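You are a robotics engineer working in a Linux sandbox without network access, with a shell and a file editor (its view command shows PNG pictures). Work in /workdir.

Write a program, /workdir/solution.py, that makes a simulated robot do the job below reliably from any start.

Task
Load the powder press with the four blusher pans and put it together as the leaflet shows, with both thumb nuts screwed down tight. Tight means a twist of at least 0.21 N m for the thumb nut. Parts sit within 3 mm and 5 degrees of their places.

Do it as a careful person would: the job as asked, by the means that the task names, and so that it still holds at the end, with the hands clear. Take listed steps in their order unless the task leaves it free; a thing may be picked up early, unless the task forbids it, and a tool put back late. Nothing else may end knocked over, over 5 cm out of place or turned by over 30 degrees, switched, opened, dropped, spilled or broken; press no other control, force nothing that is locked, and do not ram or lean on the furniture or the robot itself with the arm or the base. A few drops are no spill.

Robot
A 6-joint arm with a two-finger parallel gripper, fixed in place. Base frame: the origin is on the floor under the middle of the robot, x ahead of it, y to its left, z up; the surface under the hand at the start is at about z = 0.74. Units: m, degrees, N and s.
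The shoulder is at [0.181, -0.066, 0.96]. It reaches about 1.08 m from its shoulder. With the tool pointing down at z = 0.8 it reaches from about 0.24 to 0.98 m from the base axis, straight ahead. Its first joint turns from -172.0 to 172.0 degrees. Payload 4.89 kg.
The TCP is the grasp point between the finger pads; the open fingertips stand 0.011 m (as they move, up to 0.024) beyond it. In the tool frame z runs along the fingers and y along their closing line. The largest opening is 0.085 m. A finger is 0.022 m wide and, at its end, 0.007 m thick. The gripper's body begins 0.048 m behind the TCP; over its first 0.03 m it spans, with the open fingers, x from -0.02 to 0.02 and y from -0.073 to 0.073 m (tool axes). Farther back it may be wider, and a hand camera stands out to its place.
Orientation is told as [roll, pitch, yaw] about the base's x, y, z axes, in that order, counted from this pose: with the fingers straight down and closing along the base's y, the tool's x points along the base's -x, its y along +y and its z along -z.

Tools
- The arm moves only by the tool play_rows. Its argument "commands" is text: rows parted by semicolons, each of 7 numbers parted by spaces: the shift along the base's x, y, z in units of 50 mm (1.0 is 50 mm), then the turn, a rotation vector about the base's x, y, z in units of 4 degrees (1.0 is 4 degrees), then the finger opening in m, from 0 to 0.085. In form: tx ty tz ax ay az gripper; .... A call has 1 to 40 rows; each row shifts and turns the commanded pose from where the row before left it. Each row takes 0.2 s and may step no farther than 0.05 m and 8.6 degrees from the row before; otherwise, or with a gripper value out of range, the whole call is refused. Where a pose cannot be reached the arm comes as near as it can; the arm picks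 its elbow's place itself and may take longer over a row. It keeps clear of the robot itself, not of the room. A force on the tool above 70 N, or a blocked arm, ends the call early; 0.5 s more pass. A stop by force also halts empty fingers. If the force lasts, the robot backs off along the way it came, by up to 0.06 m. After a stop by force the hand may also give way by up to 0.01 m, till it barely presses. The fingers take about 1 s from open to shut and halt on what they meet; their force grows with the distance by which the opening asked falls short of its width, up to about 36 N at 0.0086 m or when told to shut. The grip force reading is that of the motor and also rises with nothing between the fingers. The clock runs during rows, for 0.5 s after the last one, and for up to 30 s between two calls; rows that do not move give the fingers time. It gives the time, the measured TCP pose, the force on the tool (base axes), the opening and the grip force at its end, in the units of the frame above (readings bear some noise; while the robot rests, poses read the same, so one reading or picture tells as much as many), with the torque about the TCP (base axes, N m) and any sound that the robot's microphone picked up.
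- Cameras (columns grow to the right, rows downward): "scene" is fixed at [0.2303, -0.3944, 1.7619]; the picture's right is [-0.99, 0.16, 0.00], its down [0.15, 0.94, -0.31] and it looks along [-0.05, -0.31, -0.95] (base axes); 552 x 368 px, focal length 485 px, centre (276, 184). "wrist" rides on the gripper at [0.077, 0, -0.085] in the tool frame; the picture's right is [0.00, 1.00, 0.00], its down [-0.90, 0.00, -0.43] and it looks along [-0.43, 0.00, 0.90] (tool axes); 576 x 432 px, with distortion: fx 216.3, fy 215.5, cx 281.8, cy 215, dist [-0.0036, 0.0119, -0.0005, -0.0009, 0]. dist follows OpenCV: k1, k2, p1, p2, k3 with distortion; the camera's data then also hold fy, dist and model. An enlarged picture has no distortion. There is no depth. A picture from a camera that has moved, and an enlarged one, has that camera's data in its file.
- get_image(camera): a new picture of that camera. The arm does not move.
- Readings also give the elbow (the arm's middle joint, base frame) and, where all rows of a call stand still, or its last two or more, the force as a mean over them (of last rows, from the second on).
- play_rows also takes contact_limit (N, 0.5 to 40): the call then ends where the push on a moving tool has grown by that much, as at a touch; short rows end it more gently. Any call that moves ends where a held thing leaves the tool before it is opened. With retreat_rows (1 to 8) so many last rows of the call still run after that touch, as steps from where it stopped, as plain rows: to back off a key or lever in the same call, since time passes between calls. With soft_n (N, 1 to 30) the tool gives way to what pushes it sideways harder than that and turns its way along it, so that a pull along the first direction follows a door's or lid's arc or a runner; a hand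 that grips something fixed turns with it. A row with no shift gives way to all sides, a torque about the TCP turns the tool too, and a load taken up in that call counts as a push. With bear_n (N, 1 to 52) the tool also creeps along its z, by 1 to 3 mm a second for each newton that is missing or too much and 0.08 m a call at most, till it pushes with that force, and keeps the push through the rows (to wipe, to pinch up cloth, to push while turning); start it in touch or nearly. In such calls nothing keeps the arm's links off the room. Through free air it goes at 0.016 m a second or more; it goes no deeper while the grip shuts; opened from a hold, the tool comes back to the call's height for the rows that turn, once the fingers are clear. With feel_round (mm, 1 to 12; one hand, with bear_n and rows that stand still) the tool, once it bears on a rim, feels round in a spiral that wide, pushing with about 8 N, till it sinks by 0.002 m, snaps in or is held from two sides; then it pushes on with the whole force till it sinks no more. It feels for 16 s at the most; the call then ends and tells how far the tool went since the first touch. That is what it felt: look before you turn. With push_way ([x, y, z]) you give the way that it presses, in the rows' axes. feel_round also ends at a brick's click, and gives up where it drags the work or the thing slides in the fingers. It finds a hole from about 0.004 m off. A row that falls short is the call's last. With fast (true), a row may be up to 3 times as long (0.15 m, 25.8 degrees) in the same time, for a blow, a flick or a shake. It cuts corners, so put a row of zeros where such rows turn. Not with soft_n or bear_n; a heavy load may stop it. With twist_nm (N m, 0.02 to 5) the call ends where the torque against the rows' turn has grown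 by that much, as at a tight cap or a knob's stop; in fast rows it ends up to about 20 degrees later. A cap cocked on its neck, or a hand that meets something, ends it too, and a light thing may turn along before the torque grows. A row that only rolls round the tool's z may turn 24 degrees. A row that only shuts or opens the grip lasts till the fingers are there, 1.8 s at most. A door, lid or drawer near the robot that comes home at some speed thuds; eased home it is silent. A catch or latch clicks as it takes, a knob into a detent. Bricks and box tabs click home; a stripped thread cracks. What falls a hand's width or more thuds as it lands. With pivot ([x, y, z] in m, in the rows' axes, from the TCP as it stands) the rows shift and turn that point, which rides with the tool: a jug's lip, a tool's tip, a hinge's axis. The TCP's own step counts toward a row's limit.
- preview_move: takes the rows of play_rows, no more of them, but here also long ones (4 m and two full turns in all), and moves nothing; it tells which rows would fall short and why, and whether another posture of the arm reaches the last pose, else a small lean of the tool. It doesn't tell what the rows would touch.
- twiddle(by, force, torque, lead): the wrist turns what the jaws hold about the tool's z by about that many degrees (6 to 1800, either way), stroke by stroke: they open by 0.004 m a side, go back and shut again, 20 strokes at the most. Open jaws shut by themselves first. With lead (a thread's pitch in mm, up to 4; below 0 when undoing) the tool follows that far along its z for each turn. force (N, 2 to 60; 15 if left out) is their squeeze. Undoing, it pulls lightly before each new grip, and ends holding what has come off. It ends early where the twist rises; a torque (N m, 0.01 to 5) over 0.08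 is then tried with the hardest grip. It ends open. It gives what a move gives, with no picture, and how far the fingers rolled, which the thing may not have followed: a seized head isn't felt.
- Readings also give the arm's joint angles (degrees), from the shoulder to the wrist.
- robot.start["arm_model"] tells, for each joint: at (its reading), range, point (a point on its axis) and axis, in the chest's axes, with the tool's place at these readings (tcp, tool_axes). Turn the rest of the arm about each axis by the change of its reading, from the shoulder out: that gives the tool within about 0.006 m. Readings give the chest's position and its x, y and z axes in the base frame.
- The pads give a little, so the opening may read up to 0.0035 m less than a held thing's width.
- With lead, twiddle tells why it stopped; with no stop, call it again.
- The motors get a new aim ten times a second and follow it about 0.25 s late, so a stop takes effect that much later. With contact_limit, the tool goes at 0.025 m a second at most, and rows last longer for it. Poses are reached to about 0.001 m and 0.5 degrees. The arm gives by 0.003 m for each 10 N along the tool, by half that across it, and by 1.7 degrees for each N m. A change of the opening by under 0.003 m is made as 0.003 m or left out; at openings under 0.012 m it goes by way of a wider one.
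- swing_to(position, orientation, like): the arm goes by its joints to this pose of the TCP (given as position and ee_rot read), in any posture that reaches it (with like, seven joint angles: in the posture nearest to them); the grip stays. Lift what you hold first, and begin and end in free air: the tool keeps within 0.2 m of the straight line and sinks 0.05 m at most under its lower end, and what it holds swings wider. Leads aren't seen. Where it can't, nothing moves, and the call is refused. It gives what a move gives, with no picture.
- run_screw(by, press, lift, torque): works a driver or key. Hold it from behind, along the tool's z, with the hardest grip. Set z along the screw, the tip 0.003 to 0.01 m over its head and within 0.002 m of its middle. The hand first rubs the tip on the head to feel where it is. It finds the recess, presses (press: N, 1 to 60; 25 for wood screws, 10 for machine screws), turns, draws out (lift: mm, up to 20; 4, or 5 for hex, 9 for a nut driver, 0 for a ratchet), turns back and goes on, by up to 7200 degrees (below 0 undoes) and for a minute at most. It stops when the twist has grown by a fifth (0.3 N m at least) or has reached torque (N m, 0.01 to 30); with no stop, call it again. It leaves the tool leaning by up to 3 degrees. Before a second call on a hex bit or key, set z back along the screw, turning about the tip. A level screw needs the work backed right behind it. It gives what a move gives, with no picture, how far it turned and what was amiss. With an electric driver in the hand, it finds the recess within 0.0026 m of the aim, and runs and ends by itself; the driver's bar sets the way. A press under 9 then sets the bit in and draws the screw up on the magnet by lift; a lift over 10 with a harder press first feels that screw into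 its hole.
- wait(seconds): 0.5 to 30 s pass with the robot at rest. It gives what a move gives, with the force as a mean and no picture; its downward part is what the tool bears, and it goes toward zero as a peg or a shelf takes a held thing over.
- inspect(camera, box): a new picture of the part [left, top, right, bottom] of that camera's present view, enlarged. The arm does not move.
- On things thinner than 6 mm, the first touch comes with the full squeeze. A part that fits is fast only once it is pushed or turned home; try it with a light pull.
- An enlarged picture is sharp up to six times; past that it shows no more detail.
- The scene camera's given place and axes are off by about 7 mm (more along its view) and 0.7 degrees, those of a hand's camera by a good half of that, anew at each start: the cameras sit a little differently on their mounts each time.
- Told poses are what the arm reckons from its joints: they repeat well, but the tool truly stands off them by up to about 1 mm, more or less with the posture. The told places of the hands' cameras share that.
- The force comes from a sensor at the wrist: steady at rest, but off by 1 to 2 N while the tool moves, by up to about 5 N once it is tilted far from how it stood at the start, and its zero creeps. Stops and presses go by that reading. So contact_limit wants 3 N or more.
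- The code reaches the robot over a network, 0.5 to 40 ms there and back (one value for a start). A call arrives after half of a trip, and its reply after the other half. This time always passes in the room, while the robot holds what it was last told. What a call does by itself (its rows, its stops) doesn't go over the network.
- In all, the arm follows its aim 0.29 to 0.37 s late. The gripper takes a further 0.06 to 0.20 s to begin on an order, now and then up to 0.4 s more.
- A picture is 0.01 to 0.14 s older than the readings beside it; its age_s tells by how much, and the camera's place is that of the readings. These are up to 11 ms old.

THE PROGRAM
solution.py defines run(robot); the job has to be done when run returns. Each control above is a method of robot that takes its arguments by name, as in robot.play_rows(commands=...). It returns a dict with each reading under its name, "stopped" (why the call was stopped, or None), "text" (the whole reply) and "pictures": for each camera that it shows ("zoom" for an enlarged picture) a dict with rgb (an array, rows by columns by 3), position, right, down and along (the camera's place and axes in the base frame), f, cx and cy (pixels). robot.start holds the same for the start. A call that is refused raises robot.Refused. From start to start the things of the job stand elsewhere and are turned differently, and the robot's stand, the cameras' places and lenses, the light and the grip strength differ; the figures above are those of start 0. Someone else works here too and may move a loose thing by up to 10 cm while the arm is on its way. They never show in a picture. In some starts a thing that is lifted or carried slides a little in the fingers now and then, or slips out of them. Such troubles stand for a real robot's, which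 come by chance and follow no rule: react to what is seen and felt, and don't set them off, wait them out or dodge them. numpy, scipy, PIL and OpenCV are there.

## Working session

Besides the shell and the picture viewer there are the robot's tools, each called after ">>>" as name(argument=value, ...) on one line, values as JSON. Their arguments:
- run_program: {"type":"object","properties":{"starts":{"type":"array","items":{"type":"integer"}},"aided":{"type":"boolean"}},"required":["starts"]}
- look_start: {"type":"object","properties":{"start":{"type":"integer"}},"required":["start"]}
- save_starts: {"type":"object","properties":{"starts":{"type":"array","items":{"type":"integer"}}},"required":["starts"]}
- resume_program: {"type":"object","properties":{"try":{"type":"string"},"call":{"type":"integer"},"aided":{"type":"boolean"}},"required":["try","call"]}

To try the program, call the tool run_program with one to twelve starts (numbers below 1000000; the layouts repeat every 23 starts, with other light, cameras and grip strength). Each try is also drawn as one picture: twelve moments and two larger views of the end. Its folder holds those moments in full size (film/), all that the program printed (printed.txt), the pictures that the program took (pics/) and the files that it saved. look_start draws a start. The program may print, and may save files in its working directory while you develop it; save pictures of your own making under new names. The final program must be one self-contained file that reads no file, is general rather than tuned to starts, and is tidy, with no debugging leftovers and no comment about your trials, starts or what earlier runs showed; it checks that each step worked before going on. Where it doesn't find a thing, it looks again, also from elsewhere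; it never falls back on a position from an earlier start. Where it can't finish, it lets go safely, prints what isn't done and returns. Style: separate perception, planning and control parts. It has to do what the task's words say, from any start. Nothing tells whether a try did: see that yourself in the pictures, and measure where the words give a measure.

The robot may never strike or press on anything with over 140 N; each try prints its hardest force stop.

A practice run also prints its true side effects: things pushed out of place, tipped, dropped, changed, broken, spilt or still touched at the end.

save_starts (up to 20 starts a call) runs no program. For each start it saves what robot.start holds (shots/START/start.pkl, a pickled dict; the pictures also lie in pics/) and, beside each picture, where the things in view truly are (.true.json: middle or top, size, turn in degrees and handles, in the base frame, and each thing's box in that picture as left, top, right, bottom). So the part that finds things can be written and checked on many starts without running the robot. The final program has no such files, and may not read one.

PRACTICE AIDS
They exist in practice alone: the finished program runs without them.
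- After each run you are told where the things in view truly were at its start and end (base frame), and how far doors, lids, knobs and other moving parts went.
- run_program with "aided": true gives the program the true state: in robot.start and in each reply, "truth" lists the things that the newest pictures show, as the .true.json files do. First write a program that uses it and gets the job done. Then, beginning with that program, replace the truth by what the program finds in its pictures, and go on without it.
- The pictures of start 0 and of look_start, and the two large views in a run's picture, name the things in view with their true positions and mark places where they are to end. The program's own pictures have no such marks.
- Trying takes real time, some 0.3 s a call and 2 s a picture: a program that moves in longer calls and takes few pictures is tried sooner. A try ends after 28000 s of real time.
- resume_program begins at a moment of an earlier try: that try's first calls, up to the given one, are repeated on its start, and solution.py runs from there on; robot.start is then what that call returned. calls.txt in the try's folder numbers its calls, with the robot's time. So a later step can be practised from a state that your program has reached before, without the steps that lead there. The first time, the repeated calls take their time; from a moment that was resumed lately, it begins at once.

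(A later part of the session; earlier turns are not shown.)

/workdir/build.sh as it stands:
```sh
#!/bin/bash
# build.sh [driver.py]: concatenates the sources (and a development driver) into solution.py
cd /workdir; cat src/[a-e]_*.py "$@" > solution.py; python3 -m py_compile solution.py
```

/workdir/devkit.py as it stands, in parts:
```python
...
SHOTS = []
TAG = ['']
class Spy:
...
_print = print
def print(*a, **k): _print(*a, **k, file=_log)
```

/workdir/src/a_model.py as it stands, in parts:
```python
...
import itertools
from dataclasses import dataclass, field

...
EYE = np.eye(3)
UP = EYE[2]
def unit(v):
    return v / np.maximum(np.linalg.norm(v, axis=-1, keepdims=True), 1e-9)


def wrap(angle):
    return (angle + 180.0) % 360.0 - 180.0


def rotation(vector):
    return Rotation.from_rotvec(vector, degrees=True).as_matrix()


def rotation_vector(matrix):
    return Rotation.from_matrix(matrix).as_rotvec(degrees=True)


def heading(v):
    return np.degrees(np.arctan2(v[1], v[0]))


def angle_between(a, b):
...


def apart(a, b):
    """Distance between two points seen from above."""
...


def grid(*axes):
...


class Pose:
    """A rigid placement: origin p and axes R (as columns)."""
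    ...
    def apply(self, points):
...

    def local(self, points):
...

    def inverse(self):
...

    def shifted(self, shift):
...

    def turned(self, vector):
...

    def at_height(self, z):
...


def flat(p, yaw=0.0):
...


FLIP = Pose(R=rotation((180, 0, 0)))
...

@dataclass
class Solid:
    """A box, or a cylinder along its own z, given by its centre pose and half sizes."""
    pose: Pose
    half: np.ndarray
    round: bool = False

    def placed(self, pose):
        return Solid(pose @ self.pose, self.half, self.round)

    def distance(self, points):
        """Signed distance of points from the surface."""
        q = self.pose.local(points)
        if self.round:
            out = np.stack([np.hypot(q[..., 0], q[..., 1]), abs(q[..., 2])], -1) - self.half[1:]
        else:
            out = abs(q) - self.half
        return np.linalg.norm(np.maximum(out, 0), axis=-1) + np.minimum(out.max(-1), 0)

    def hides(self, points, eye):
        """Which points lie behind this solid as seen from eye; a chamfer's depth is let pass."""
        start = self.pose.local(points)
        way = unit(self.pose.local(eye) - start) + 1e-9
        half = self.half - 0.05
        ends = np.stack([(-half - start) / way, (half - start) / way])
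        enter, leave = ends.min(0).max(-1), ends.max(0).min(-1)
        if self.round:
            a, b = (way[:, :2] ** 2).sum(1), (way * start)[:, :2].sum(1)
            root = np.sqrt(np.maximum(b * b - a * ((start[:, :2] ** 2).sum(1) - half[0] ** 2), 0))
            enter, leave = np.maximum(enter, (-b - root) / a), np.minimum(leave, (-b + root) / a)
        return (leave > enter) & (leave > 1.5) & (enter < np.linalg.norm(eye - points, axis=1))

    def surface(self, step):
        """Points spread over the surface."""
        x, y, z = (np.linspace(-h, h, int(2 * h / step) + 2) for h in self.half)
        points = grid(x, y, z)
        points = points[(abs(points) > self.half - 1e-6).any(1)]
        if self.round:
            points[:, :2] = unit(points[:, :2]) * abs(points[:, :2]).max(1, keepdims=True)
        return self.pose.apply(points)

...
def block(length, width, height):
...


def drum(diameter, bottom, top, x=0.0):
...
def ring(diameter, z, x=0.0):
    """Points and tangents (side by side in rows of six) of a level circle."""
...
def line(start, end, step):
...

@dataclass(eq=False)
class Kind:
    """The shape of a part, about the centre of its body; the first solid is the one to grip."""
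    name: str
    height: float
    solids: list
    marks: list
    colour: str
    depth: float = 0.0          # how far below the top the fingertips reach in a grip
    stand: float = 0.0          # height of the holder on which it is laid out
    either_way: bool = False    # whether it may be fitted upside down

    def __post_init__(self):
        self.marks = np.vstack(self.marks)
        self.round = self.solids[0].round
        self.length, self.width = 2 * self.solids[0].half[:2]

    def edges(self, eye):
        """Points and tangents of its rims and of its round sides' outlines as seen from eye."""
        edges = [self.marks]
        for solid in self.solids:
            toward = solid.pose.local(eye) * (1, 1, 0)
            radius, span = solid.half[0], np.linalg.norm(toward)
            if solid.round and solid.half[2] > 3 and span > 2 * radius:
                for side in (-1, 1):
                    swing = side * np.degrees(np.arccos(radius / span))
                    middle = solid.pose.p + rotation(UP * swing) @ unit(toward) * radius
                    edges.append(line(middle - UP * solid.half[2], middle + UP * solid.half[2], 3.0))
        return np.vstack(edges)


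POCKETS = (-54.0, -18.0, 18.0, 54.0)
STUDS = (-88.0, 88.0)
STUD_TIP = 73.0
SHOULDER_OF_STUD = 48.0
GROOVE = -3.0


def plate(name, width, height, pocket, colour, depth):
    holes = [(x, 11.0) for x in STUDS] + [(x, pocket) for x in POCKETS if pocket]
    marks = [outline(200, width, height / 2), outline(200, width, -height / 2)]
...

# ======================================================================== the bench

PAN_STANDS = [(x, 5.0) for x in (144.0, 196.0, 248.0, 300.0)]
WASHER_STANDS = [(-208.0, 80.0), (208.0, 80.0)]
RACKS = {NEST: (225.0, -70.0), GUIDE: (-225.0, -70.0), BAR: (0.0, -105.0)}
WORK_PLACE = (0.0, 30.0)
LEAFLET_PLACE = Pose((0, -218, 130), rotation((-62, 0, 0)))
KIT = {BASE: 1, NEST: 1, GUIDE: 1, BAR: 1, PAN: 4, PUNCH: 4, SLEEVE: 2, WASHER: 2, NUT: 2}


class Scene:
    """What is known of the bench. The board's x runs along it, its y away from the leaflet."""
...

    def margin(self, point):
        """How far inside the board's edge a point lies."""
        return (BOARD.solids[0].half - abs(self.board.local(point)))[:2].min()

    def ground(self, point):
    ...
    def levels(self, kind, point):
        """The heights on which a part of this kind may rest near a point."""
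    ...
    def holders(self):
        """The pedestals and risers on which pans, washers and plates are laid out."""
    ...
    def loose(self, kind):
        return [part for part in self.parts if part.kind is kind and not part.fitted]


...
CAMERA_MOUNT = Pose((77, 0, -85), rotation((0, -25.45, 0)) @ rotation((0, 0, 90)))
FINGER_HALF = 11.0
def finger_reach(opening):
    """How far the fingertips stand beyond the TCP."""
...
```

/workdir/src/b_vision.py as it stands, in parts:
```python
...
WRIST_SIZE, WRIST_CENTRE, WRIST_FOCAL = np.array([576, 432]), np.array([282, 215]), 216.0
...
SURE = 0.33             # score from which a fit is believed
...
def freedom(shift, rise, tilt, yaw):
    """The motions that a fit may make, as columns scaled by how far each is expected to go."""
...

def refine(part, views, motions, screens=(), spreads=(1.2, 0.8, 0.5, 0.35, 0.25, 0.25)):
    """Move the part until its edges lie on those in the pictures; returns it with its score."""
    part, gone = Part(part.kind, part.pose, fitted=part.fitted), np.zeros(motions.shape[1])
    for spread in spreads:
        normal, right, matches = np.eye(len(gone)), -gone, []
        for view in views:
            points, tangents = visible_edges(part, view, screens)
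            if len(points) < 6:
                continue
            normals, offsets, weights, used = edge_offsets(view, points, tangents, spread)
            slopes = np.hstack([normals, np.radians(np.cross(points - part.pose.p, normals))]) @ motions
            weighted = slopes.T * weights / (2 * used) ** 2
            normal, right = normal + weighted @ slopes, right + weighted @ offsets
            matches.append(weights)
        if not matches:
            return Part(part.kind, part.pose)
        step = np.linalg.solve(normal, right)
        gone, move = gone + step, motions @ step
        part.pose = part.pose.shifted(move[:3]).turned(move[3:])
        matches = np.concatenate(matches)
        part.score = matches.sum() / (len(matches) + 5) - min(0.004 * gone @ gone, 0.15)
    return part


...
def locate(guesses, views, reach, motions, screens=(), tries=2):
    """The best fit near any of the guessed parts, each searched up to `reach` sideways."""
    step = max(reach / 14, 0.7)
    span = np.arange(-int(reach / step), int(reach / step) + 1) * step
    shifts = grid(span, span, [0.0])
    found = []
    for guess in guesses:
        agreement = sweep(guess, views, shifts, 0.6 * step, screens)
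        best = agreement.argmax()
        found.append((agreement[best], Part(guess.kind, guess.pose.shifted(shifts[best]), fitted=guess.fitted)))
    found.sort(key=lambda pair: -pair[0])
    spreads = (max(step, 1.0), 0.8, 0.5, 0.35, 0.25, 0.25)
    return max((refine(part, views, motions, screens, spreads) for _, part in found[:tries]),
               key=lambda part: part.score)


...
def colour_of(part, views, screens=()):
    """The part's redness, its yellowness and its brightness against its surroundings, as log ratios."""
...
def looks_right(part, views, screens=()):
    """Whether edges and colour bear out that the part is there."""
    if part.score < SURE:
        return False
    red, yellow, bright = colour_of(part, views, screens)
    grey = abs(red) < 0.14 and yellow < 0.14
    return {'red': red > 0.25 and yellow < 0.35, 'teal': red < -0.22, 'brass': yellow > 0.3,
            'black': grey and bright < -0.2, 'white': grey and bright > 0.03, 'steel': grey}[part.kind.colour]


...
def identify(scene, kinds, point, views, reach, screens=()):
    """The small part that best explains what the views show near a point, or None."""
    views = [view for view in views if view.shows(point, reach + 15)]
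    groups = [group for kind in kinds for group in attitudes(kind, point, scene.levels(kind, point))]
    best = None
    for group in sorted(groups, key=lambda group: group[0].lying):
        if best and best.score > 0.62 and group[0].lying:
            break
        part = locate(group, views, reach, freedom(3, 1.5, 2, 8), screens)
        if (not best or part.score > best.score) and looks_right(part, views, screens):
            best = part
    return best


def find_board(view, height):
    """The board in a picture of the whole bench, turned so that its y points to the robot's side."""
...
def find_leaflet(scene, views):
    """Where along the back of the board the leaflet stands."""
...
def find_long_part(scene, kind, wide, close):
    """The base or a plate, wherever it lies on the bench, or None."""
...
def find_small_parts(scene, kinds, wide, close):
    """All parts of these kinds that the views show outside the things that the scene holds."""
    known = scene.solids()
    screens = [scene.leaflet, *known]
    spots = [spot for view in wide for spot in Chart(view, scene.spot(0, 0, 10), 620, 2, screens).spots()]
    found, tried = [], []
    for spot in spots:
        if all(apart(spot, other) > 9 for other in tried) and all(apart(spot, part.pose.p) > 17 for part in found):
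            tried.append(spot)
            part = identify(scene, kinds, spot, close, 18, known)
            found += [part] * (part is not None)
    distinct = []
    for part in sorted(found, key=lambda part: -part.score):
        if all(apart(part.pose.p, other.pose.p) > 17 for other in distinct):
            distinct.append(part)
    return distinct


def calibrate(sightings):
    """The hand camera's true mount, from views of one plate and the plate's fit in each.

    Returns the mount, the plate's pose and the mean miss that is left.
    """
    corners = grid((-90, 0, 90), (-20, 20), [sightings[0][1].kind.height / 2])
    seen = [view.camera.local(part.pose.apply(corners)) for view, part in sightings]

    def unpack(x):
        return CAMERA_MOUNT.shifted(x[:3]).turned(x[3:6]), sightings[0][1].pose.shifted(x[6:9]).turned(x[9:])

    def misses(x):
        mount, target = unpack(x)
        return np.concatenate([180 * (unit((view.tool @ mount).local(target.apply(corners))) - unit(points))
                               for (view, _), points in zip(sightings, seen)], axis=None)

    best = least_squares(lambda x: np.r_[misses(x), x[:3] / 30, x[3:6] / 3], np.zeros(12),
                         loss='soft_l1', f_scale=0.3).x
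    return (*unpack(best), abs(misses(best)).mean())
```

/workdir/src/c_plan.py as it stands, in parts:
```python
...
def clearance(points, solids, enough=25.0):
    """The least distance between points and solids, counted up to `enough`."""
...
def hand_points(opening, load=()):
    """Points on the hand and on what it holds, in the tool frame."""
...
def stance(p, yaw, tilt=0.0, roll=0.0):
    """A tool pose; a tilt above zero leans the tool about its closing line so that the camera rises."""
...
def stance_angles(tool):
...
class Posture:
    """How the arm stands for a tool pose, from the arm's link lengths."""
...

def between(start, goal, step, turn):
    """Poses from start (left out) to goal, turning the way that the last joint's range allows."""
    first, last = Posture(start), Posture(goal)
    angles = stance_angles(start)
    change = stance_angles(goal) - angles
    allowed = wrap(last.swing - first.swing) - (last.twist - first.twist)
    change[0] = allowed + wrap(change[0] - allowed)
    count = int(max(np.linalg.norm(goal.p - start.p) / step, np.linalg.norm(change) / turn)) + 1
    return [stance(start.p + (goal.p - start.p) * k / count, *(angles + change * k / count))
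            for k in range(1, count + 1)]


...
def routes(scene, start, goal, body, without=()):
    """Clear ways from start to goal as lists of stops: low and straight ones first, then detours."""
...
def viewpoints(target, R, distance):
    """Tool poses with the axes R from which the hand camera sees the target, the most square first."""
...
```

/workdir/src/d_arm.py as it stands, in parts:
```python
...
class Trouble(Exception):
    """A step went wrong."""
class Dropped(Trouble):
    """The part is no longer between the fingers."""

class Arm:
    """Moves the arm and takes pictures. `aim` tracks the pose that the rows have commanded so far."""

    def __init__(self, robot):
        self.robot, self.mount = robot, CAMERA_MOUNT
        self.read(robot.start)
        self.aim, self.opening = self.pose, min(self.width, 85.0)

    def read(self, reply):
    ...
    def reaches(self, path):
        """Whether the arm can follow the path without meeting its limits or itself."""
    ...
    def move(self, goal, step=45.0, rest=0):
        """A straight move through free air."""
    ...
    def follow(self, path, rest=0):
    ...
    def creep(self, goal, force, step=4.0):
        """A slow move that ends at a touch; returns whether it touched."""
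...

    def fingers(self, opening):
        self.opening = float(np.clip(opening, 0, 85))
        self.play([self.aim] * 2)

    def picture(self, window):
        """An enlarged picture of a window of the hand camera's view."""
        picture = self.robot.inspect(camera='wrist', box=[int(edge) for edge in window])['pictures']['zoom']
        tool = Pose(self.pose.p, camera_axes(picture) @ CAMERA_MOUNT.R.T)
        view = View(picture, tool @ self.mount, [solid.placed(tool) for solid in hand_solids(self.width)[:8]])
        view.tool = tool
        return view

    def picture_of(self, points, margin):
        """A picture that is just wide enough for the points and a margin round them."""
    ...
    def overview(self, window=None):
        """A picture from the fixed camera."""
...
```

```bash
cd /workdir; python3 - <<'E'
m=open('src/a_model.py').read()
a=m.index('@dataclass(eq=False)\nclass Kind'); b=m.index('# ======================================================================== the bench')
m=m[:a]+'''@dataclass(eq=False)
class Kind:
    """The shape of a part, about the centre of its body; the first solid is the one to grip."""
    name: str
    height: float
    solids: list
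    marks: list                 # rims that show in a picture
    colour: str
    depth: float = 0.0          # how far below the top the fingertips reach in a grip
    squeeze: float = 6.0        # by how much the opening asked falls short of its width
    stand: float = 0.0          # height of the holder on which it is laid out
    either_way: bool = False    # whether its two ends are alike

    def __post_init__(self):
        self.marks = np.vstack(self.marks)
        self.round = self.solids[0].round
        self.length, self.width = 2 * self.solids[0].half[:2]

    def edges(self, eye):
        """Points and tangents of its rims and of its round sides' outlines as seen from eye."""
        edges = [self.marks]
        for solid in self.solids:
            (x, y, _), radius = eye - solid.pose.p, solid.half[0]
            if solid.round and solid.half[2] > 3 and np.hypot(x, y) > 2 * radius:
                for side in (-1, 1):
                    swing = np.arctan2(y, x) + side * np.arccos(radius / np.hypot(x, y))
                    middle = solid.pose.p + radius * np.array([np.cos(swing), np.sin(swing), 0])
                    edges.append(line(middle - UP * solid.half[2], middle + UP * solid.half[2], 3.0))
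        return np.vstack(edges)

    def plus(self, kind, centre):
        """This shape with another one fitted to it."""
        return replace(self, solids=self.solids + [solid.placed(Pose(centre)) for solid in kind.solids],
                       marks=[self.marks, kind.marks + (*centre, 0, 0, 0)])


POCKETS = (-54.0, -18.0, 18.0, 54.0)
STUDS = (-88.0, 88.0)
STUD_STEP, STUD_TIP = 48.0, 73.0    # over the middle of the base
THREAD_PITCH = 1.25


def plate(name, width, height, pocket, colour, depth):
    holes = [(x, 10.6) for x in STUDS] + [(x, pocket) for x in POCKETS if pocket]
    marks = [outline(200, width, height / 2), outline(200, width, -height / 2)]
    marks += [ring(d + 2 * c, height / 2 - 0.9 + c, x) for x, d in holes for c in (0, 0.9)]
    return Kind(name, height, [block(200, width, height)], marks, colour, depth, 8, stand=10, either_way=True)


BOARD = Kind('board', 9, [block(700, 270, 9)], [outline(700, 270, 4.5, 12)], 'wood')
LEAFLET = Kind('leaflet', 4, [block(428, 316, 5)], [outline(420, 308, 2, 12)], 'white')
BASE = Kind('press base', 16,
            [block(216, 72, 16)] + [drum(10, 8, STUD_STEP, x) for x in STUDS]
            + [drum(8, STUD_STEP, STUD_TIP, x) for x in STUDS],
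            [outline(214, 70, 8), outline(216, 72, -7)]
            + [ring(d, z, x) for x in STUDS for d, z in ((6.1, STUD_TIP), (8, STUD_TIP - 1))],
            'steel', depth=12, squeeze=20)
NEST = plate('nest plate', 52, 4, 27.1, 'black', depth=5)
GUIDE = plate('guide plate', 52, 12, 25.7, 'teal', depth=9)
BAR = plate('pressure bar', 26, 12, None, 'red', depth=9)
PAN = Kind('blusher pan', 4.5, [drum(26.2, -2.25, 2.25)],
           [ring(26.1, 2.25), ring(24.8, 2.1), ring(26.1, -2.25)], 'red', depth=4.6, squeeze=5, stand=12)
PUNCH = Kind('punch', 30, [drum(24.6, -15, 15)],
             [ring(d, s * z) for s in (-1, 1) for d, z in ((22.7, 15), (24.6, 14), (24.6, 0.9))], 'white',
             depth=13, either_way=True)
SLEEVE = Kind('stop sleeve', 20, [drum(18, -10, 10)],
              [ring(d, s * 10) for s in (-1, 1) for d in (17.5, 12.2)], 'brass', depth=12, either_way=True)
WASHER = Kind('thick washer', 4, [drum(22, -2, 2)],
              [ring(21.4, 2), ring(10.5, 2), ring(9, 1.3), ring(22, -1.6)], 'steel',
              depth=4.8, stand=12, either_way=True)
NUT = Kind('thumb nut', 18, [drum(32, -3, 9), drum(16, -9, -3)],
           [ring(30.4, 9), ring(32, 8.2), ring(8.6, 9), ring(32, -2.2), ring(15, -9), ring(8.6, -9)],
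           'black', depth=10)
SMALL_KINDS = (PAN, PUNCH, SLEEVE, WASHER, NUT)

# The leaflet's steps: each part, and where its centre ends in the frame of the base.
STEPS = ([(NEST, (0, 0, 10))] + [(PAN, (x, 0, 10.25)) for x in POCKETS] + [(GUIDE, (0, 0, 18))]
         + [(PUNCH, (x, 0, 27.3)) for x in POCKETS] + [(SLEEVE, (x, 0, 34)) for x in STUDS]
         + [(BAR, (0, 0, 50))] + [(WASHER, (x, 0, 58)) for x in STUDS] + [(NUT, (x, 0, 69)) for x in STUDS])


@dataclass(eq=False)
class Part:
    kind: Kind
    pose: Pose
    score: float = 0.0      # how well its edges matched the pictures

    def solids(self):
        return [solid.placed(self.pose) for solid in self.kind.solids]

    def outline(self):
        return self.pose.apply(self.kind.marks[:, :3])

    @property
    def lying(self):
        return abs(self.pose.z[2]) < 0.7

    @property
    def upright(self):
        return self.pose.z[2] > 0.7 or (self.kind.either_way and not self.lying)


'''+m[b:]
m=m.replace("dataclass, field","dataclass, replace")
m=m.replace("KIT = {BASE: 1, NEST: 1, GUIDE: 1, BAR: 1, PAN: 4, PUNCH: 4, SLEEVE: 2, WASHER: 2, NUT: 2}\n","")
m=m.replace("if part.kind is kind and not part.fitted]","if part.kind is kind]")
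open('src/a_model.py','w').write(m)

s=open('src/b_vision.py').read()
s=s.replace(", fitted=part.fitted","").replace(", fitted=guess.fitted","")
s=s.replace('''        part = locate(group, views, reach, freedom(3, 1.5, 2, 8), screens)
''','''        part = locate(group, views, reach, RESTING, screens)
        if part.lying and part.score > SURE / 2:
            turns = [Part(part.kind, part.pose.turned(UP * yaw)) for yaw in range(-12, 13, 4)]
            part = locate(turns, views, 4, RESTING, screens)
''').replace('''def refine(''','''RESTING = freedom(3, 1.5, 2, 6)


def refine(''')
s=s.replace('''    spots = [spot for view in wide for spot in''','''    spots = [scene.spot(x, y) for x, y in PAN_STANDS + WASHER_STANDS]
    spots += [spot for view in wide for spot in''')
s=s.replace('''def calibrate(''','''def find_in_hand(held, view):
    """How the held part sits in the fingers, which let it slide along their faces; None if it is gone."""
    tool = view.tool
    motions = np.kron(np.eye(2), tool.R) @ np.diag([3, 0.3, 3, 0.5, 5, 0.5])
    expected = tool @ held.pose
    best = locate([Part(held.kind, expected)], [view], 3, motions)
    slid = locate([Part(held.kind, expected.shifted(tool.z * slide).turned(tool.y * swing))
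                   for slide in (-3, 0, 3, 6, 9) for swing in (-16, -8, 0, 8, 16)], [view], 9, motions, tries=4)
    if slid.score > best.score + 0.04:
        best = slid
    return Part(held.kind, tool.inverse() @ best.pose, best.score) if best.score > SURE else None


def calibrate(''')
open('src/b_vision.py','w').write(s)

c=open('src/c_plan.py').read()
a=c.index('@dataclass\nclass Grip')
c=c[:a]+'''@dataclass
class Grip:
    """A way to take a part; `rest` is how it is to be set down first, if it can't go straight in."""
    tool: Pose
    width: float
    cost: float
    rest: np.ndarray = None
    opening: float = 0.0

    @property
    def hover(self):
        return self.tool.shifted(-50 * self.tool.z)


TILTS = (0, 4, 8, 12, 18, 24, 30, 40, 50, 60, -4, -8, -12, -18, -24, -30)
TIP_GAP = 1.8


def grip_options(part, floor):
    """Every way to take a part that rests over a floor of the given height."""
    kind, pose = part.kind, part.pose
    if part.lying:
        across = unit(np.cross(UP, pose.z))
        frame, half = Pose(pose.p, np.array([pose.z, across, np.cross(pose.z, across)]).T), kind.width / 2
        depth, yaws = half + 5, range(0, 360, 90)
    else:
        frame, half = pose if pose.z[2] > 0 else pose @ FLIP, kind.height / 2
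        depth, yaws = kind.depth if part.upright else half + 5, range(0, 360, 15 if kind.round else 180)
    gap = TIP_GAP if kind.height > 6 else 0.2

    def take(yaw, tilt, forward, cost, rest=None, width=kind.width):
        corner = FINGER_HALF * abs(np.sin(np.radians(tilt)))
        tip = stance((forward, 0, max(half - depth, floor - pose.p[2] + gap + corner)), 0, tilt)
        tool = frame @ flat((0, 0, 0), yaw) @ tip.shifted(-tip.z * finger_reach(width))
        return Grip(tool, width, cost, rest)

    for yaw, tilt in itertools.product(yaws, TILTS):
        lean, side = abs(tilt), np.sign(tilt)
        forward = -4 * np.sin(np.radians(tilt))
        as_it_is = rotation(UP * -yaw) @ frame.R.T @ pose.R
        if not kind.round:
            if lean <= 30:
                yield from (take(yaw, tilt, shift, lean / 4 + abs(shift) / 15) for shift in (0, -20, 20, -40, 40))
        elif part.upright:
            if lean <= (0 if kind is NUT else 12):
                yield take(yaw, tilt, 0, lean / 4)
            yield take(yaw, tilt, forward, 8 + lean / 4, as_it_is)
        else:
            lengthwise = part.lying and yaw % 180 != 0
            ends_up = side * np.cos(np.radians(yaw)) > 0 or kind.either_way or not part.lying
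            if (tilt < -20 or tilt > 45) and ends_up and not lengthwise:
                length = (kind.height if part.lying else kind.width) / 2
                inset = max(TIP_GAP + FINGER_HALF * np.cos(np.radians(tilt)) - length, -1.0)
                yield take(yaw, tilt, side * inset, abs(tilt - (64 if tilt > 0 else -30)) / 4,
                           rotation((0, -90 * side, 0)) @ as_it_is)
            if part.lying:
                yield take(yaw, tilt, forward, 20 + lean / 4, as_it_is, kind.height if lengthwise else kind.width)


def grips(scene, part, handy):
    """The ways to take a part that leave the hand room, best first; `handy` is the yaw preferred."""
    obstacles = scene.obstacles(without=[part])
    options = []
    for grip in grip_options(part, scene.ground(part.pose.p)):
        posture = Posture(grip.tool)
        if posture.easy and Posture(grip.hover).easy and Posture(grip.tool.shifted(UP * 25)).easy:
            grip.cost += abs(wrap(stance_angles(grip.tool)[0] - handy)) / 120 + max(0, 20 - posture.slack) / 10
            options.append(grip)
    options.sort(key=lambda grip: grip.cost)
    for play, wanted in ((14, 4.0), (8, 1.5)):
        for grip in options:
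            opening = min(grip.width + play, 85)
            body = grip.tool.apply(hand_points(opening))
            if clearance(body + UP * wanted, obstacles) > wanted:
                yield replace(grip, opening=opening)


def releases(scene, held, places, opening):
    """Tool poses that put the held part at one of the places and leave the hand room there."""
    body, obstacles = hand_points(opening), scene.obstacles()
    for place in places:
        tool = place @ held.pose.inverse()
        points = tool.apply(body)
        low = points[:, 2] < points[:, 2].min() + 10
        if (Posture(tool).easy and Posture(tool.shifted(UP * 40)).easy
                and clearance(points[~low], obstacles) > 3 and clearance(points[low] + UP * 9, obstacles) > 1):
            yield tool


def seatings(press, held, centre):
    """The poses in which the held part may go to its seat, those with the camera over the press first."""
    seat = press.pose @ Pose(centre)
    grip_yaw = heading(held.pose.R.T @ (0, 1, 0)) - 90 if held.pose.z[2] < 0 else 90 - heading(held.pose.R[1])
    flip = FLIP if held.pose.z[2] > 0 else Pose()
    inward = 0 if centre[0] >= 0 else 180
    turns = (0, 180, 30, -30, 150, -150) if held.kind.round else (0, 180)
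    return [seat @ flat((0, 0, 0), inward + turn - grip_yaw) @ flip for turn in turns]


def free_places(scene, kind, rest, near, yaws):
    """Level places with room for a part that is turned as `rest` says, the nearest first."""
    shape = np.vstack([solid.surface(6) for solid in kind.solids]) @ rest.T
    things = scene.holders() + scene.solids()
    spots = grid(np.arange(-150, 251, 20), np.arange(-30, 241, 15))
    for x, y in spots[np.argsort(np.linalg.norm(spots - near, axis=1))]:
        spot = scene.spot(x, y)
        centre = (*spot[:2], scene.ground(spot) - shape[:, 2].min())
        for yaw in yaws:
            place = flat(centre, heading(scene.board.x) + yaw)
            points = place.apply(shape)
            margins = scene.margin(points)
            if (margins.min() > 4 or margins.max() < -14) and clearance(points, things) > 18:
                yield place @ Pose(R=rest)
'''
c=c.replace('''    grip_yaw = heading(held.pose.R.T @ (0, 1, 0)) - 90 if held.pose.z[2] < 0 else 90 - heading(held.pose.R[1])
    flip = FLIP if held.pose.z[2] > 0 else Pose()
''','''    flip = FLIP if held.pose.z[2] > 0 else Pose()
    askew = heading(flip.R @ held.pose.R[1]) - 90
    askew = askew if held.kind.round else 180 * round(askew / 180)
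''').replace("inward + turn - grip_yaw","inward + turn - askew")
open('src/c_plan.py','w').write(c)
m=open('src/a_model.py').read()
m=m.replace('''    def margin(self, point):
        """How far inside the board's edge a point lies."""
        return (BOARD.solids[0].half - abs(self.board.local(point)))[:2].min()''','''    def margin(self, points):
        """How far inside the board's edge points lie."""
        return (BOARD.solids[0].half - abs(self.board.local(points)))[..., :2].min(-1)''')
open('src/a_model.py','w').write(m)
d=open('src/d_arm.py').read()
d=d.replace('''    def fingers(self, opening):
        self.opening = float(np.clip(opening, 0, 85))
        self.play([self.aim] * 2)
''','''    def fingers(self, opening):
        self.opening = float(np.clip(opening, 0, 85))
        self.play([self.aim] * 2)

    def twist(self, degrees, torque):
        """Screw what lies between the fingers; returns whether the torque was reached."""
        reply = self.read(self.robot.twiddle(by=degrees, force=15, torque=torque,
                                             lead=THREAD_PITCH * np.sign(degrees)))
        self.aim, self.opening = self.pose, self.width
        return 'rose to the torque' in reply['text']
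''')
open('src/d_arm.py','w').write(d)
E
cat > src/e_job.py <<'E'


# ======================================================================== the job

BOARD_TOP_GUESS = 749.0
TIGHT = 0.3     # N m, with a margin over the 0.21 that is asked for
SURVEYS = (((-130, 20), (130, 20)), ((-250, 130), (200, 130)), ((-330, -40), (330, -10), (0, 220)))
CALIBRATION_TURNS = ((-90, 0, 0, 250), (-90, -15, 0, 190), (-50, 0, 18, 180), (0, 0, 0, 170), (0, 0, -18, 180),
                     (0, 22, 0, 200), (60, 0, 0, 180), (-130, 0, -18, 180), (-180, 0, 0, 170), (-180, 15, 15, 200))


def note(*words):
    pass


class Job:
    def __init__(self, robot):
        self.arm = Arm(robot)
        self.scene = None
        self.press = None       # the base with what has been fitted to it
        self.held = None        # the part in the fingers, with its pose in the tool frame
        self.to_do = list(STEPS)

    # ------------------------------------------------------------ getting about

    def route(self, goal, then=()):
        """A clear way to the goal that the arm can follow, and go on from to further poses."""
        body = hand_points(self.arm.opening, self.held.solids() if self.held else ())
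        if Posture(goal).easy and clearance(goal.apply(body), self.scene.obstacles()) > 3:
            for path in routes(self.scene, self.arm.aim, goal, body):
                if self.arm.reaches([*path, *then]):
                    return path
        return None

    def go(self, goals):
        """Go to the first of the goals that can be reached; returns whether there was one."""
        for goal in goals:
            path = self.route(goal)
            if path:
                self.arm.follow(path, rest=1)
                return True
        return False

    def rise(self, height):
        """Straight up, or as far as the arm reaches."""
        for part in (1.0, 0.6, 0.3):
            goal = self.arm.aim.shifted(UP * height * part)
            if Posture(goal).slack > 2 and self.arm.reaches([goal]):
                return self.arm.move(goal, step=15)

    def let_go(self, opening, back):
        """Open the fingers and draw them out along their length."""
        self.held = None
        self.arm.fingers(opening)
        self.arm.move(self.arm.aim.shifted(-back * self.arm.aim.z), step=15, rest=1)

    # ------------------------------------------------------------ looking round

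    def find_bench(self):
        """Find the board from the fixed camera, moving the arm out of its way if need be."""
        start = self.arm.aim
        for swing in (0, 30, -30):
            aside = flat((0, 0, 0), swing) @ start
            if swing and self.arm.reaches([aside]):
                self.arm.move(aside)
            board = find_board(self.arm.overview(), BOARD_TOP_GUESS)
            note('board', board.pose.p, board.score)
            if board.score > SURE:
                self.scene = Scene(board.pose)
                return
        raise Trouble('the board was not found')

    def survey_pictures(self, places):
        """Whole and enlarged pictures of the bench from high over the given places."""
        self.arm.fingers(85)
        wide, close = [], []
        for x, y in places:
            if self.go(stance(self.scene.spot(x * share, y, height), heading(self.scene.board.x) - 90)
                       for share in (1, 0.7, 0.4, 0) for height in (330, 260)):
                wide.append(self.arm.picture((0, 0, *WRIST_SIZE)))
                close += [self.arm.picture((u, v, u + 208, v + 156)) for u in (0, 184, 368) for v in (0, 130)]
        if not wide:
            raise Trouble('no place to look from was in reach')
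        return wide, close

    def get_bearings(self):
        """Find the board and the long parts, calibrate the hand camera, then find the small parts."""
        self.find_bench()
        wide, close = self.survey_pictures(SURVEYS[0])
        heights = [Part(BOARD, self.scene.board.shifted(UP * dz)) for dz in range(-24, 25, 8)]
        scene = self.scene = Scene(locate(heights, wide, 40, freedom(5, 8, 0, 1), tries=4).pose)
        scene.leaflet = find_leaflet(scene, wide).solids()[0]
        self.note_long_parts(wide, close)
        plate = self.calibrate_camera()
        for view in wide + close:
            view.camera = view.tool @ self.arm.mount
        foot = plate.pose.p[2] - plate.kind.height / 2
        step = min((foot - level for level in scene.levels(plate.kind, plate.pose.p)), key=abs)
        scene.board = locate([Part(BOARD, scene.board.shifted(UP * step))], wide + close, 10, freedom(5, 0, 0, 1)).pose
        scene.leaflet = find_leaflet(scene, wide).solids()[0]
        note('board', scene.board.p, heading(scene.board.x), 'leaflet', scene.board.local(scene.leaflet.pose.p))
        self.note_long_parts(wide, close)
        self.note_small_parts(wide, close)

    def calibrate_camera(self):
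        """Look at a plate from all round to learn how the hand camera sits; returns that plate."""
        for attempt, kind in enumerate((GUIDE, NEST, GUIDE, BAR)):
            if attempt:
                self.note_long_parts(*self.survey_pictures(SURVEYS[0]))
            for plate in self.scene.loose(kind):
                views = []
                for yaw, tilt, roll, distance in CALIBRATION_TURNS:
                    axes = stance((0, 0, 0), heading(self.scene.board.x) + yaw, tilt, roll).R
                    if self.go(viewpoints(plate.pose.p, axes, distance)):
                        views.append(self.arm.picture_of(plate.outline(), 14))
                found = calibrate(views, plate)
                if found:
                    self.arm.mount, plate.pose = found
                    note('mount', self.arm.mount.p - CAMERA_MOUNT.p, 'plate', plate.pose.p)
                    return plate
        raise Trouble('the hand camera could not be calibrated')

    def needed(self, kind):
        return sum(step[0] is kind for step in self.to_do)

    def note_long_parts(self, wide, close):
        kinds = [self.press.kind if self.press else BASE] + [kind for kind in RACKS if self.needed(kind)]
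        found = [find_long_part(self.scene, kind, wide, close) for kind in kinds]
        if self.press and found[0] and apart(found[0].pose.p, self.press.pose.p) > 4:
            self.press.pose = found[0].pose if found[0].pose.x @ self.press.pose.x > 0 else found[0].pose.turned(UP * 180)
        self.press = self.press or found[0]
        self.scene.parts = [part for part in (self.press, *found[1:]) if part]

    def note_small_parts(self, wide, close):
        found = find_small_parts(self.scene, [kind for kind in SMALL_KINDS if self.needed(kind)], wide, close)
        for kind in SMALL_KINDS:
            self.scene.parts += [part for part in found if part.kind is kind][:self.needed(kind)]
        note('survey', [(p.kind.name[-5:], self.scene.board.local(p.pose.p).round().tolist(), round(float(p.score), 2)) for p in self.scene.parts])

    def search(self, is_found):
        """Look the bench over again, from one place after another, until the test is met."""
        wide, close = [], []
        for places in SURVEYS:
            more = self.survey_pictures(places)
            wide, close = wide + more[0], close + more[1]
            self.note_long_parts(wide, close)
            self.note_small_parts(wide, close)
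            if is_found():
                return True
        return False

    def look_at(self, part, axes, margin=22.0):
        """A close picture of a part, with the tool turned about as `axes` say; none if out of reach."""
        yaw = stance_angles(Pose(R=axes))[0]
        turns = [axes] + [stance((0, 0, 0), yaw + swing, tilt).R for tilt in (0, 25, 50) for swing in (0, 90, -90, 180)]
        distance = 165 if part.kind.round else 200
        if self.go(goal for R in turns for goal in viewpoints(part.pose.p, R, distance)):
            return [self.arm.picture_of(part.outline(), margin)]
        return []

    def refind(self, part, views, reach):
        """Update a loose part from close pictures; one that isn't there is struck from the scene."""
        screens = self.scene.solids(without=[part])
        if part.kind.round:
            found = identify(self.scene, [part.kind], part.pose.p, views, reach, screens)
        else:
            found = locate([Part(part.kind, part.pose.turned(UP * yaw)) for yaw in (0, -3, 3)], views, reach,
                           freedom(3, 2, 1.5, 2), screens)
            found = found if looks_right(found, views, screens) else None
        note('refind', part.kind.name, found and (found.pose.p, found.pose.z, round(float(found.score), 2)))
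        if found is None:
            raise Missing('the %s is not where it was seen' % part.kind.name)
        part.pose = levelled(found) if part is not self.press else found.pose

    # ------------------------------------------------------------ taking and setting down

    def choose_grip(self, part, centre):
        """The best grip that the arm can reach and that lets the part go to its seat."""
        press_yaw = heading(self.press.pose.x) + (180 if centre and centre[0] < 0 else 0)
        refused = []
        for grip in grips(self.scene, part, press_yaw if part is not self.press else heading(self.scene.board.x)):
            posture, held = Posture(grip.tool), Part(part.kind, grip.tool.inverse() @ part.pose)
            if any(posture.like(other) for other in refused):
                continue
            if centre and grip.rest is None and not any(
                    releases(self.scene, held, seatings(self.press, held, centre), grip.width + 8)):
                continue
            if self.route(grip.hover, [grip.tool.shifted(shift) for shift in ((6, 0, 0), (-6, 0, 0), (0, 0, 25))]):
                return grip
            refused.append(posture)
        raise Trouble('the arm finds no way to take the %s' % part.kind.name)

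    def take(self, part, centre=None):
        """Look at a part closely, grip it and lift it; returns the grip."""
        grip = self.choose_grip(part, centre)
        self.arm.fingers(85)
        views = self.look_at(part, grip.tool.R)
        if views:
            self.refind(part, views, 20)
        for _ in range(3):
            grip, planned = self.choose_grip(part, centre), part.pose
            if not self.go([grip.hover]):
                continue
            views = views[:1] + [self.arm.picture_of(part.outline(), 14)]
            self.refind(Part(part.kind, part.pose) if False else part, views, 8)
            if apart(part.pose.p, planned.p) < 4 and axis_change(part.pose, planned) < 5:
                break
        else:
            raise Trouble('the %s would not hold still' % part.kind.name)
        tool = follow_part(grip.tool, planned, part)
        note('grip', part.kind.name, tool.p, stance_angles(tool), 'rest', grip.rest is not None)
        self.arm.fingers(grip.opening)
        self.reach_in(tool, part)
        self.arm.fingers(grip.width - part.kind.squeeze)
        note('closed', self.arm.pose.p - tool.p, self.arm.width)
        if abs(self.arm.width - grip.width + 1) > 3:
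            self.let_go(grip.opening, 50)
            raise Missing('the fingers missed the %s' % part.kind.name)
        seat = self.arm.pose.inverse() @ part.pose
        self.held = Part(part.kind, seat.shifted((0, -seat.p[1], 0)))
        self.scene.parts.remove(part)
        self.rise(25)
        self.check_hand()
        return grip

    def reach_in(self, tool, part):
        """Bring the open fingers round a part, feeling for anything in the way."""
        self.arm.move(tool.shifted(-(part.kind.depth + 16) * tool.z), step=20)
        for _ in range(4):
            if self.arm.creep(tool, 5):
                note('blocked', self.arm.pose.p - tool.p, self.arm.force)
                if np.linalg.norm(self.arm.pose.p - tool.p) < 2.5:
                    return
                self.let_go(self.arm.opening, 50)
                raise Missing('something is in the way of the fingers at the %s' % part.kind.name)
            miss = self.arm.pose.p - tool.p
            if part.kind.height > 6 or -0.7 < miss[2] < 0.3:
                return
            self.arm.aim = self.arm.aim.shifted(0.3 * miss)
            self.arm.move(tool.shifted(-2.5 * tool.z))
        self.arm.creep(tool, 5)

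    def check_hand(self):
        """See how the held part sits in the fingers."""
        view = self.arm.picture_of(self.arm.pose.apply(self.held.outline()), 10)
        found = find_in_hand(self.held, view)
        note('in hand', found and (found.pose.p - self.held.pose.p, rotation_vector(found.pose.R @ self.held.pose.R.T), round(float(found.score), 2)), self.arm.width)
        if found is None or self.arm.width < self.arm.opening + 1:
            raise Dropped('the %s slipped out' % self.held.kind.name)
        self.held = found

    def carry(self, places, above):
        """Bring the held part `above` the first of the places that the arm can serve; returns that place."""
        for place in places:
            for tool in releases(self.scene, self.held, [place], self.arm.width + 8):
                path = self.route(tool.shifted(UP * above), [tool, tool.shifted(-30 * tool.z)])
                if path:
                    self.arm.follow(path, rest=1)
                    return place
        raise Trouble('the arm finds no way to put the %s down' % self.held.kind.name)

    def set_down(self, rest, near=(40, 90), yaws=range(0, 360, 30)):
        """Put the held part on a free place of the bench; returns it as a part of the scene."""
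        kind = self.held.kind
        now = heading((self.arm.pose @ self.held.pose).R @ rest.T[:, 0]) - heading(self.scene.board.x)
        place = self.carry(free_places(self.scene, kind, rest, near, sorted(yaws, key=lambda yaw: abs(wrap(yaw - now)))), 15)
        self.check_hand()
        tool = place @ self.held.pose.inverse()
        self.arm.move(tool.shifted(UP * 10))
        touched = self.arm.creep(tool.shifted(-UP * 4), 5, step=2)
        note('set down', kind.name, tool.p, stance_angles(tool), touched, self.arm.pose.p - tool.p)
        part = Part(kind, (self.arm.pose @ self.held.pose).at_height(place.p[2]))
        self.let_go(min(self.arm.width + 16, 85), 50)
        self.scene.parts.append(part)
        return part

    def steady_base(self):
        """Move the base to a free level place if a stud stands beyond the board's edge."""
        for _ in range(4):
            if not self.press and not self.search(lambda: self.press):
                raise Trouble('the press base was not found')
            try:
                self.refind(self.press, self.look_at(self.press, stance((0, 0, 0), heading(self.scene.board.x) - 90).R), 20)
                margins = self.scene.margin(self.press.pose.apply(grid(STUDS, (-15, 15), [0])))
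                if angle_between(self.press.pose.z, UP) < 2 and (margins.min() > 0 or margins.max() < -20):
                    self.press.pose = levelled(self.press)
                    return
                self.take(self.press)
                self.press = self.set_down(EYE, WORK_PLACE, (0, 180, 15, -15, 165, 195))
            except Trouble as trouble:
                self.recover(trouble)
                self.press = None
        raise Trouble('the press base could not be set level')

    # ------------------------------------------------------------ fitting

    def find_press(self, views, reach=12):
        screens = self.scene.solids(without=[self.press])
        found = locate([Part(self.press.kind, self.press.pose.turned(UP * yaw)) for yaw in (0, -2, 2)], views, reach,
                       freedom(2, 0.7, 0.1, 1), screens)
        note('press', found.pose.p - self.press.pose.p, round(heading(found.pose.x) - heading(self.press.pose.x), 2), round(float(found.score), 2))
        if found.score < SURE:
            raise Missing('the press is not where it was seen')
        self.press.pose = levelled(found)

    def press_picture(self, centre, kind):
        """A picture of the press round a seat, with the held part counted as a screen."""
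        around = self.press.pose.apply(grid(np.clip((centre[0] - kind.length, centre[0] + kind.length), -108, 108),
                                            (-36, 36), (8, centre[2] + 10)))
        view = self.arm.picture_of(around, 10)
        view.screens += [solid.placed(view.tool) for solid in (self.held.solids() if self.held else ())]
        return view

    def insert(self, centre):
        """Lower the held part to its seat."""
        kind = self.held.kind
        above = (STUD_TIP if kind not in (PAN, PUNCH) else centre[2] + (2 if kind is PAN else -3)) + kind.height / 2 - centre[2] + 14
        places = seatings(self.press, self.held, centre)
        if not kind.round:
            places.sort(key=lambda place: -(place @ self.held.pose.inverse()).x @ self.arm.pose.x)
        seat = self.press.pose.inverse() @ self.carry(places, above)
        self.check_hand()
        if kind.round or kind is BAR:
            self.find_press([self.press_picture(centre, kind)], 6)
        for attempt, (dx, dy) in enumerate(((0, 0), (0, 0), (1, 0), (-1, 0), (0, 1), (0, -1))):
            tool = self.press.pose @ seat.shifted((dx, dy, 0)) @ self.held.pose.inverse()
            fingers = tool.apply(hand_points(self.arm.width))[:, 2].min()
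            early = max(0.0, self.press.pose.p[2] + centre[2] + (1.75 if kind is PAN else -kind.height / 2) - fingers)
            early += 7.3 if kind is NUT else 0
            self.arm.move(tool.shifted(UP * (above - 9)))
            touched = self.arm.creep(tool.shifted(UP * (early - 2.5)), 4 if kind in (PAN, NUT) else 7, step=4)
            miss = self.arm.pose.p - tool.p
            note('insert', kind.name, 'touched', touched, 'miss', miss, 'early', round(early, 1), self.arm.force)
            if miss[2] < early + 1.5 and (kind is not PAN or np.hypot(*miss[:2]) < 0.6 or attempt > 2):
                return
            self.arm.move(self.arm.aim.at_height(tool.p[2] + above), step=10, rest=1)
            self.check_hand()
        raise Trouble('the %s would not go in' % kind.name)

    def inspect_seat(self, kind, centre):
        """Look whether a part sits in its seat, and update the press's place."""
        expected = Part(kind, self.press.pose @ Pose(centre))
        views = [self.press_picture(centre, kind)]
        if self.go(viewpoints(expected.pose.p, self.arm.pose.R, 150 if kind.round else 210)):
            views.append(self.press_picture(centre, kind))
        screens = [] if kind in (PAN, PUNCH) else self.press.solids()
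        whole = Part(self.press.kind.plus(kind, centre), self.press.pose)
        whole = locate([whole], views, 6, freedom(2, 0.7, 0.1, 1))
        seat = whole.pose @ Pose(centre)
        screens = [solid.placed(whole.pose) for solid in self.press.kind.solids]
        found = locate([Part(kind, seat.shifted(UP * dz)) for dz in (0, 2, 4)], views, 3, freedom(1.5, 2, 4, 1), screens, tries=3)
        miss, tilt = found.pose.p - seat.p, angle_between(found.pose.z, seat.z)
        note('seat', kind.name, miss, round(tilt, 1), round(float(found.score), 2), 'press', whole.pose.p - self.press.pose.p, round(float(whole.score), 2))
        self.press.pose = levelled(whole)
        return looks_right(found, views, screens) and np.linalg.norm(miss) < 2 and tilt < 4

    def screw_down(self, centre):
        """Run the nut on this stud down and tighten it."""
        seat = self.press.pose.apply(centre)
        lift = NUT.height / 2 - NUT.depth + finger_reach(NUT.width)
        for _ in range(6):
            tight = self.arm.twist(900, TIGHT)
            gap = self.arm.pose.p[2] - lift - seat[2]
            note('twist', tight, round(gap, 1), self.arm.pose.p[:2] - seat[:2], stance_angles(self.arm.pose))
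            if tight:
                return
            self.arm.move(stance((*seat[:2], self.arm.pose.p[2]), stance_angles(self.arm.pose)[0]))
        raise Trouble('the thumb nut would not tighten')

    def fetch(self, kind, centre):
        """Get a part of this kind into the fingers, held so that it can go to its seat."""
        if not self.scene.loose(kind) and not self.search(lambda: self.scene.loose(kind)):
            raise NotFound('no %s was found' % kind.name)
        part = min(self.scene.loose(kind), key=lambda part: apart(part.pose.p, self.press.pose.p))
        for _ in range(5):
            grip = self.take(part, centre)
            if grip.rest is None:
                return
            part = self.set_down(grip.rest)
        raise Trouble('the %s could not be stood up' % kind.name)

    def fit(self, kind, centre):
        for _ in range(5):
            try:
                self.fetch(kind, centre)
                self.insert(centre)
                if kind is NUT:
                    self.screw_down(centre)
                self.let_go(max(self.arm.opening, self.arm.width + 9), 45 if kind.round else 70)
                if not self.inspect_seat(kind, centre):
                    note('NOT SEATED')
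                self.press.kind = self.press.kind.plus(kind, centre)
                return
            except NotFound:
                raise
            except Trouble as trouble:
                self.recover(trouble)
                self.search(lambda: self.scene.loose(kind))
        raise Trouble('the %s could not be fitted' % kind.name)

    def recover(self, trouble):
        note('TROUBLE', trouble)
        if self.held and not isinstance(trouble, Dropped):
            self.set_down(EYE if self.held.pose.z[2] < 0 else FLIP.R)
        self.held = None
        self.rise(40)

    def do(self):
        self.get_bearings()
        self.steady_base()
        while self.to_do:
            self.fit(*self.to_do[0])
            self.to_do.pop(0)
        self.rise(80)
E
python3 - <<'E'
d=open('/workdir/src/d_arm.py').read()
d=d.replace('''class Arm:''','''class Missing(Trouble):
    """A part is not where it was seen."""


class NotFound(Trouble):
    """A part is nowhere to be seen."""


class Arm:''')
open('/workdir/src/d_arm.py','w').write(d)
c=open('/workdir/src/c_plan.py').read()
c=c.replace('''

def between(''','''
    def like(self, other):
        return abs(self.swing - other.swing) < 1.2 and abs(self.slack - other.slack) < 20 and self.slack > 40


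def between(''')
c=c.replace('''def releases(''','''def levelled(part):
    """The part's pose without the small tilt that a fit leaves on something that stands flat."""
    axis = part.pose.z
    level = unit(axis * (1, 1, 0)) if part.lying else UP * np.sign(axis[2])
    tilt = angle_between(axis, level)
    return part.pose.turned(unit(np.cross(axis, level)) * tilt) if tilt < 4 else part.pose


def axis_change(a, b):
    """The angle between two parts' axes, whichever way these point."""
    return min(angle_between(a.z, b.z), angle_between(a.z, -b.z))


def follow_part(tool, before, part):
    """A tool pose planned for a part at `before`, carried along to where the part is now."""
    old, new = (before.z, part.pose.z) if part.kind.round else (before.x, part.pose.x)
    turn = wrap(2 * (heading(new) - heading(old))) / 2 if part.lying or not part.kind.round else 0.0
    return flat(part.pose.p, turn) @ tool.shifted(-before.p)


def releases(''')
open('/workdir/src/c_plan.py','w').write(c)
s=open('/workdir/src/b_vision.py').read()
a=s.index('def calibrate(')
s=s[:a]+'''def solve_mount(sightings):
    """The camera mount and plate pose that best explain the plate's fit in each view, and the mean miss."""
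    first = sightings[0][1]
    corners = grid((-90, 0, 90), (-20, 20), [first.kind.height / 2])
    rays = [unit(view.camera.local(part.pose.apply(corners))) for view, part in sightings]

    def unpack(x):
        return CAMERA_MOUNT.shifted(x[:3]).turned(x[3:6]), first.pose.shifted(x[6:9]).turned(x[9:])

    def misses(x):
        mount, target = unpack(x)
        return np.concatenate([180 * (unit((view.tool @ mount).local(target.apply(corners))) - seen)
                               for (view, _), seen in zip(sightings, rays)], axis=None)

    best = least_squares(lambda x: np.r_[misses(x), x[:3] / 30, x[3:6] / 3], np.zeros(12),
                         loss='soft_l1', f_scale=0.3).x
    return (*unpack(best), abs(misses(best)).mean())


def calibrate(views, plate):
    """The hand camera's true mount and the plate's pose from views all round it, or None."""
    for reach, rises in ((16, (-8, -4, 0, 4, 8)), (3, (0,))):
        guesses = [Part(plate.kind, plate.pose.shifted(UP * dz)) for dz in rises]
        sightings = [(view, locate(guesses, [view], reach, freedom(3, 4, 1, 1))) for view in views]
        sightings = [(view, part) for view, part in sightings if part.score > 0.45]
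        if len(sightings) < 6:
            return None
        mount, pose, miss = solve_mount(sightings)
        plate = Part(plate.kind, pose)
        for view in views:
            view.camera = view.tool @ mount
    return (mount, pose) if miss < 0.3 else None
'''
s=s.replace('''    red, yellow, bright = colour_of(part, views, screens)''','''    if len(part.kind.solids) > len(BASE.solids):
        return True
    red, yellow, bright = colour_of(part, views, screens)''')
open('/workdir/src/b_vision.py','w').write(s)
e=open('/workdir/src/e_job.py').read()
e=e.replace("self.refind(Part(part.kind, part.pose) if False else part, views, 8)","self.refind(part, views, 8)")
open('/workdir/src/e_job.py','w').write(e)
E
cat > drv2.py <<'E'

def run(robot):
    import traceback
    t0 = time.time(); r = Spy(robot); j = Job(r)
    def n(*w): print('%4.0f/%4d' % (r.last['t'], r.n), *w); TAG[0] = str(w[0])
    globals()['note'] = n
    globals().get('tweak', lambda j: None)(j)
    try:
        j.do(); _print('done')
    except Exception as e:
        print(traceback.format_exc()); _print('FAILED', repr(e), len(j.to_do), 'left')
    finally:
        pickle.dump(dict(mount=(j.arm.mount.p, j.arm.mount.R)), open('state.pkl', 'wb'))
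        pickle.dump(SHOTS, open('shots.pkl', 'wb')); print('wall', time.time() - t0, r.last['t'])
E
./build.sh devkit.py drv2.py
```

```text
(no output)
```

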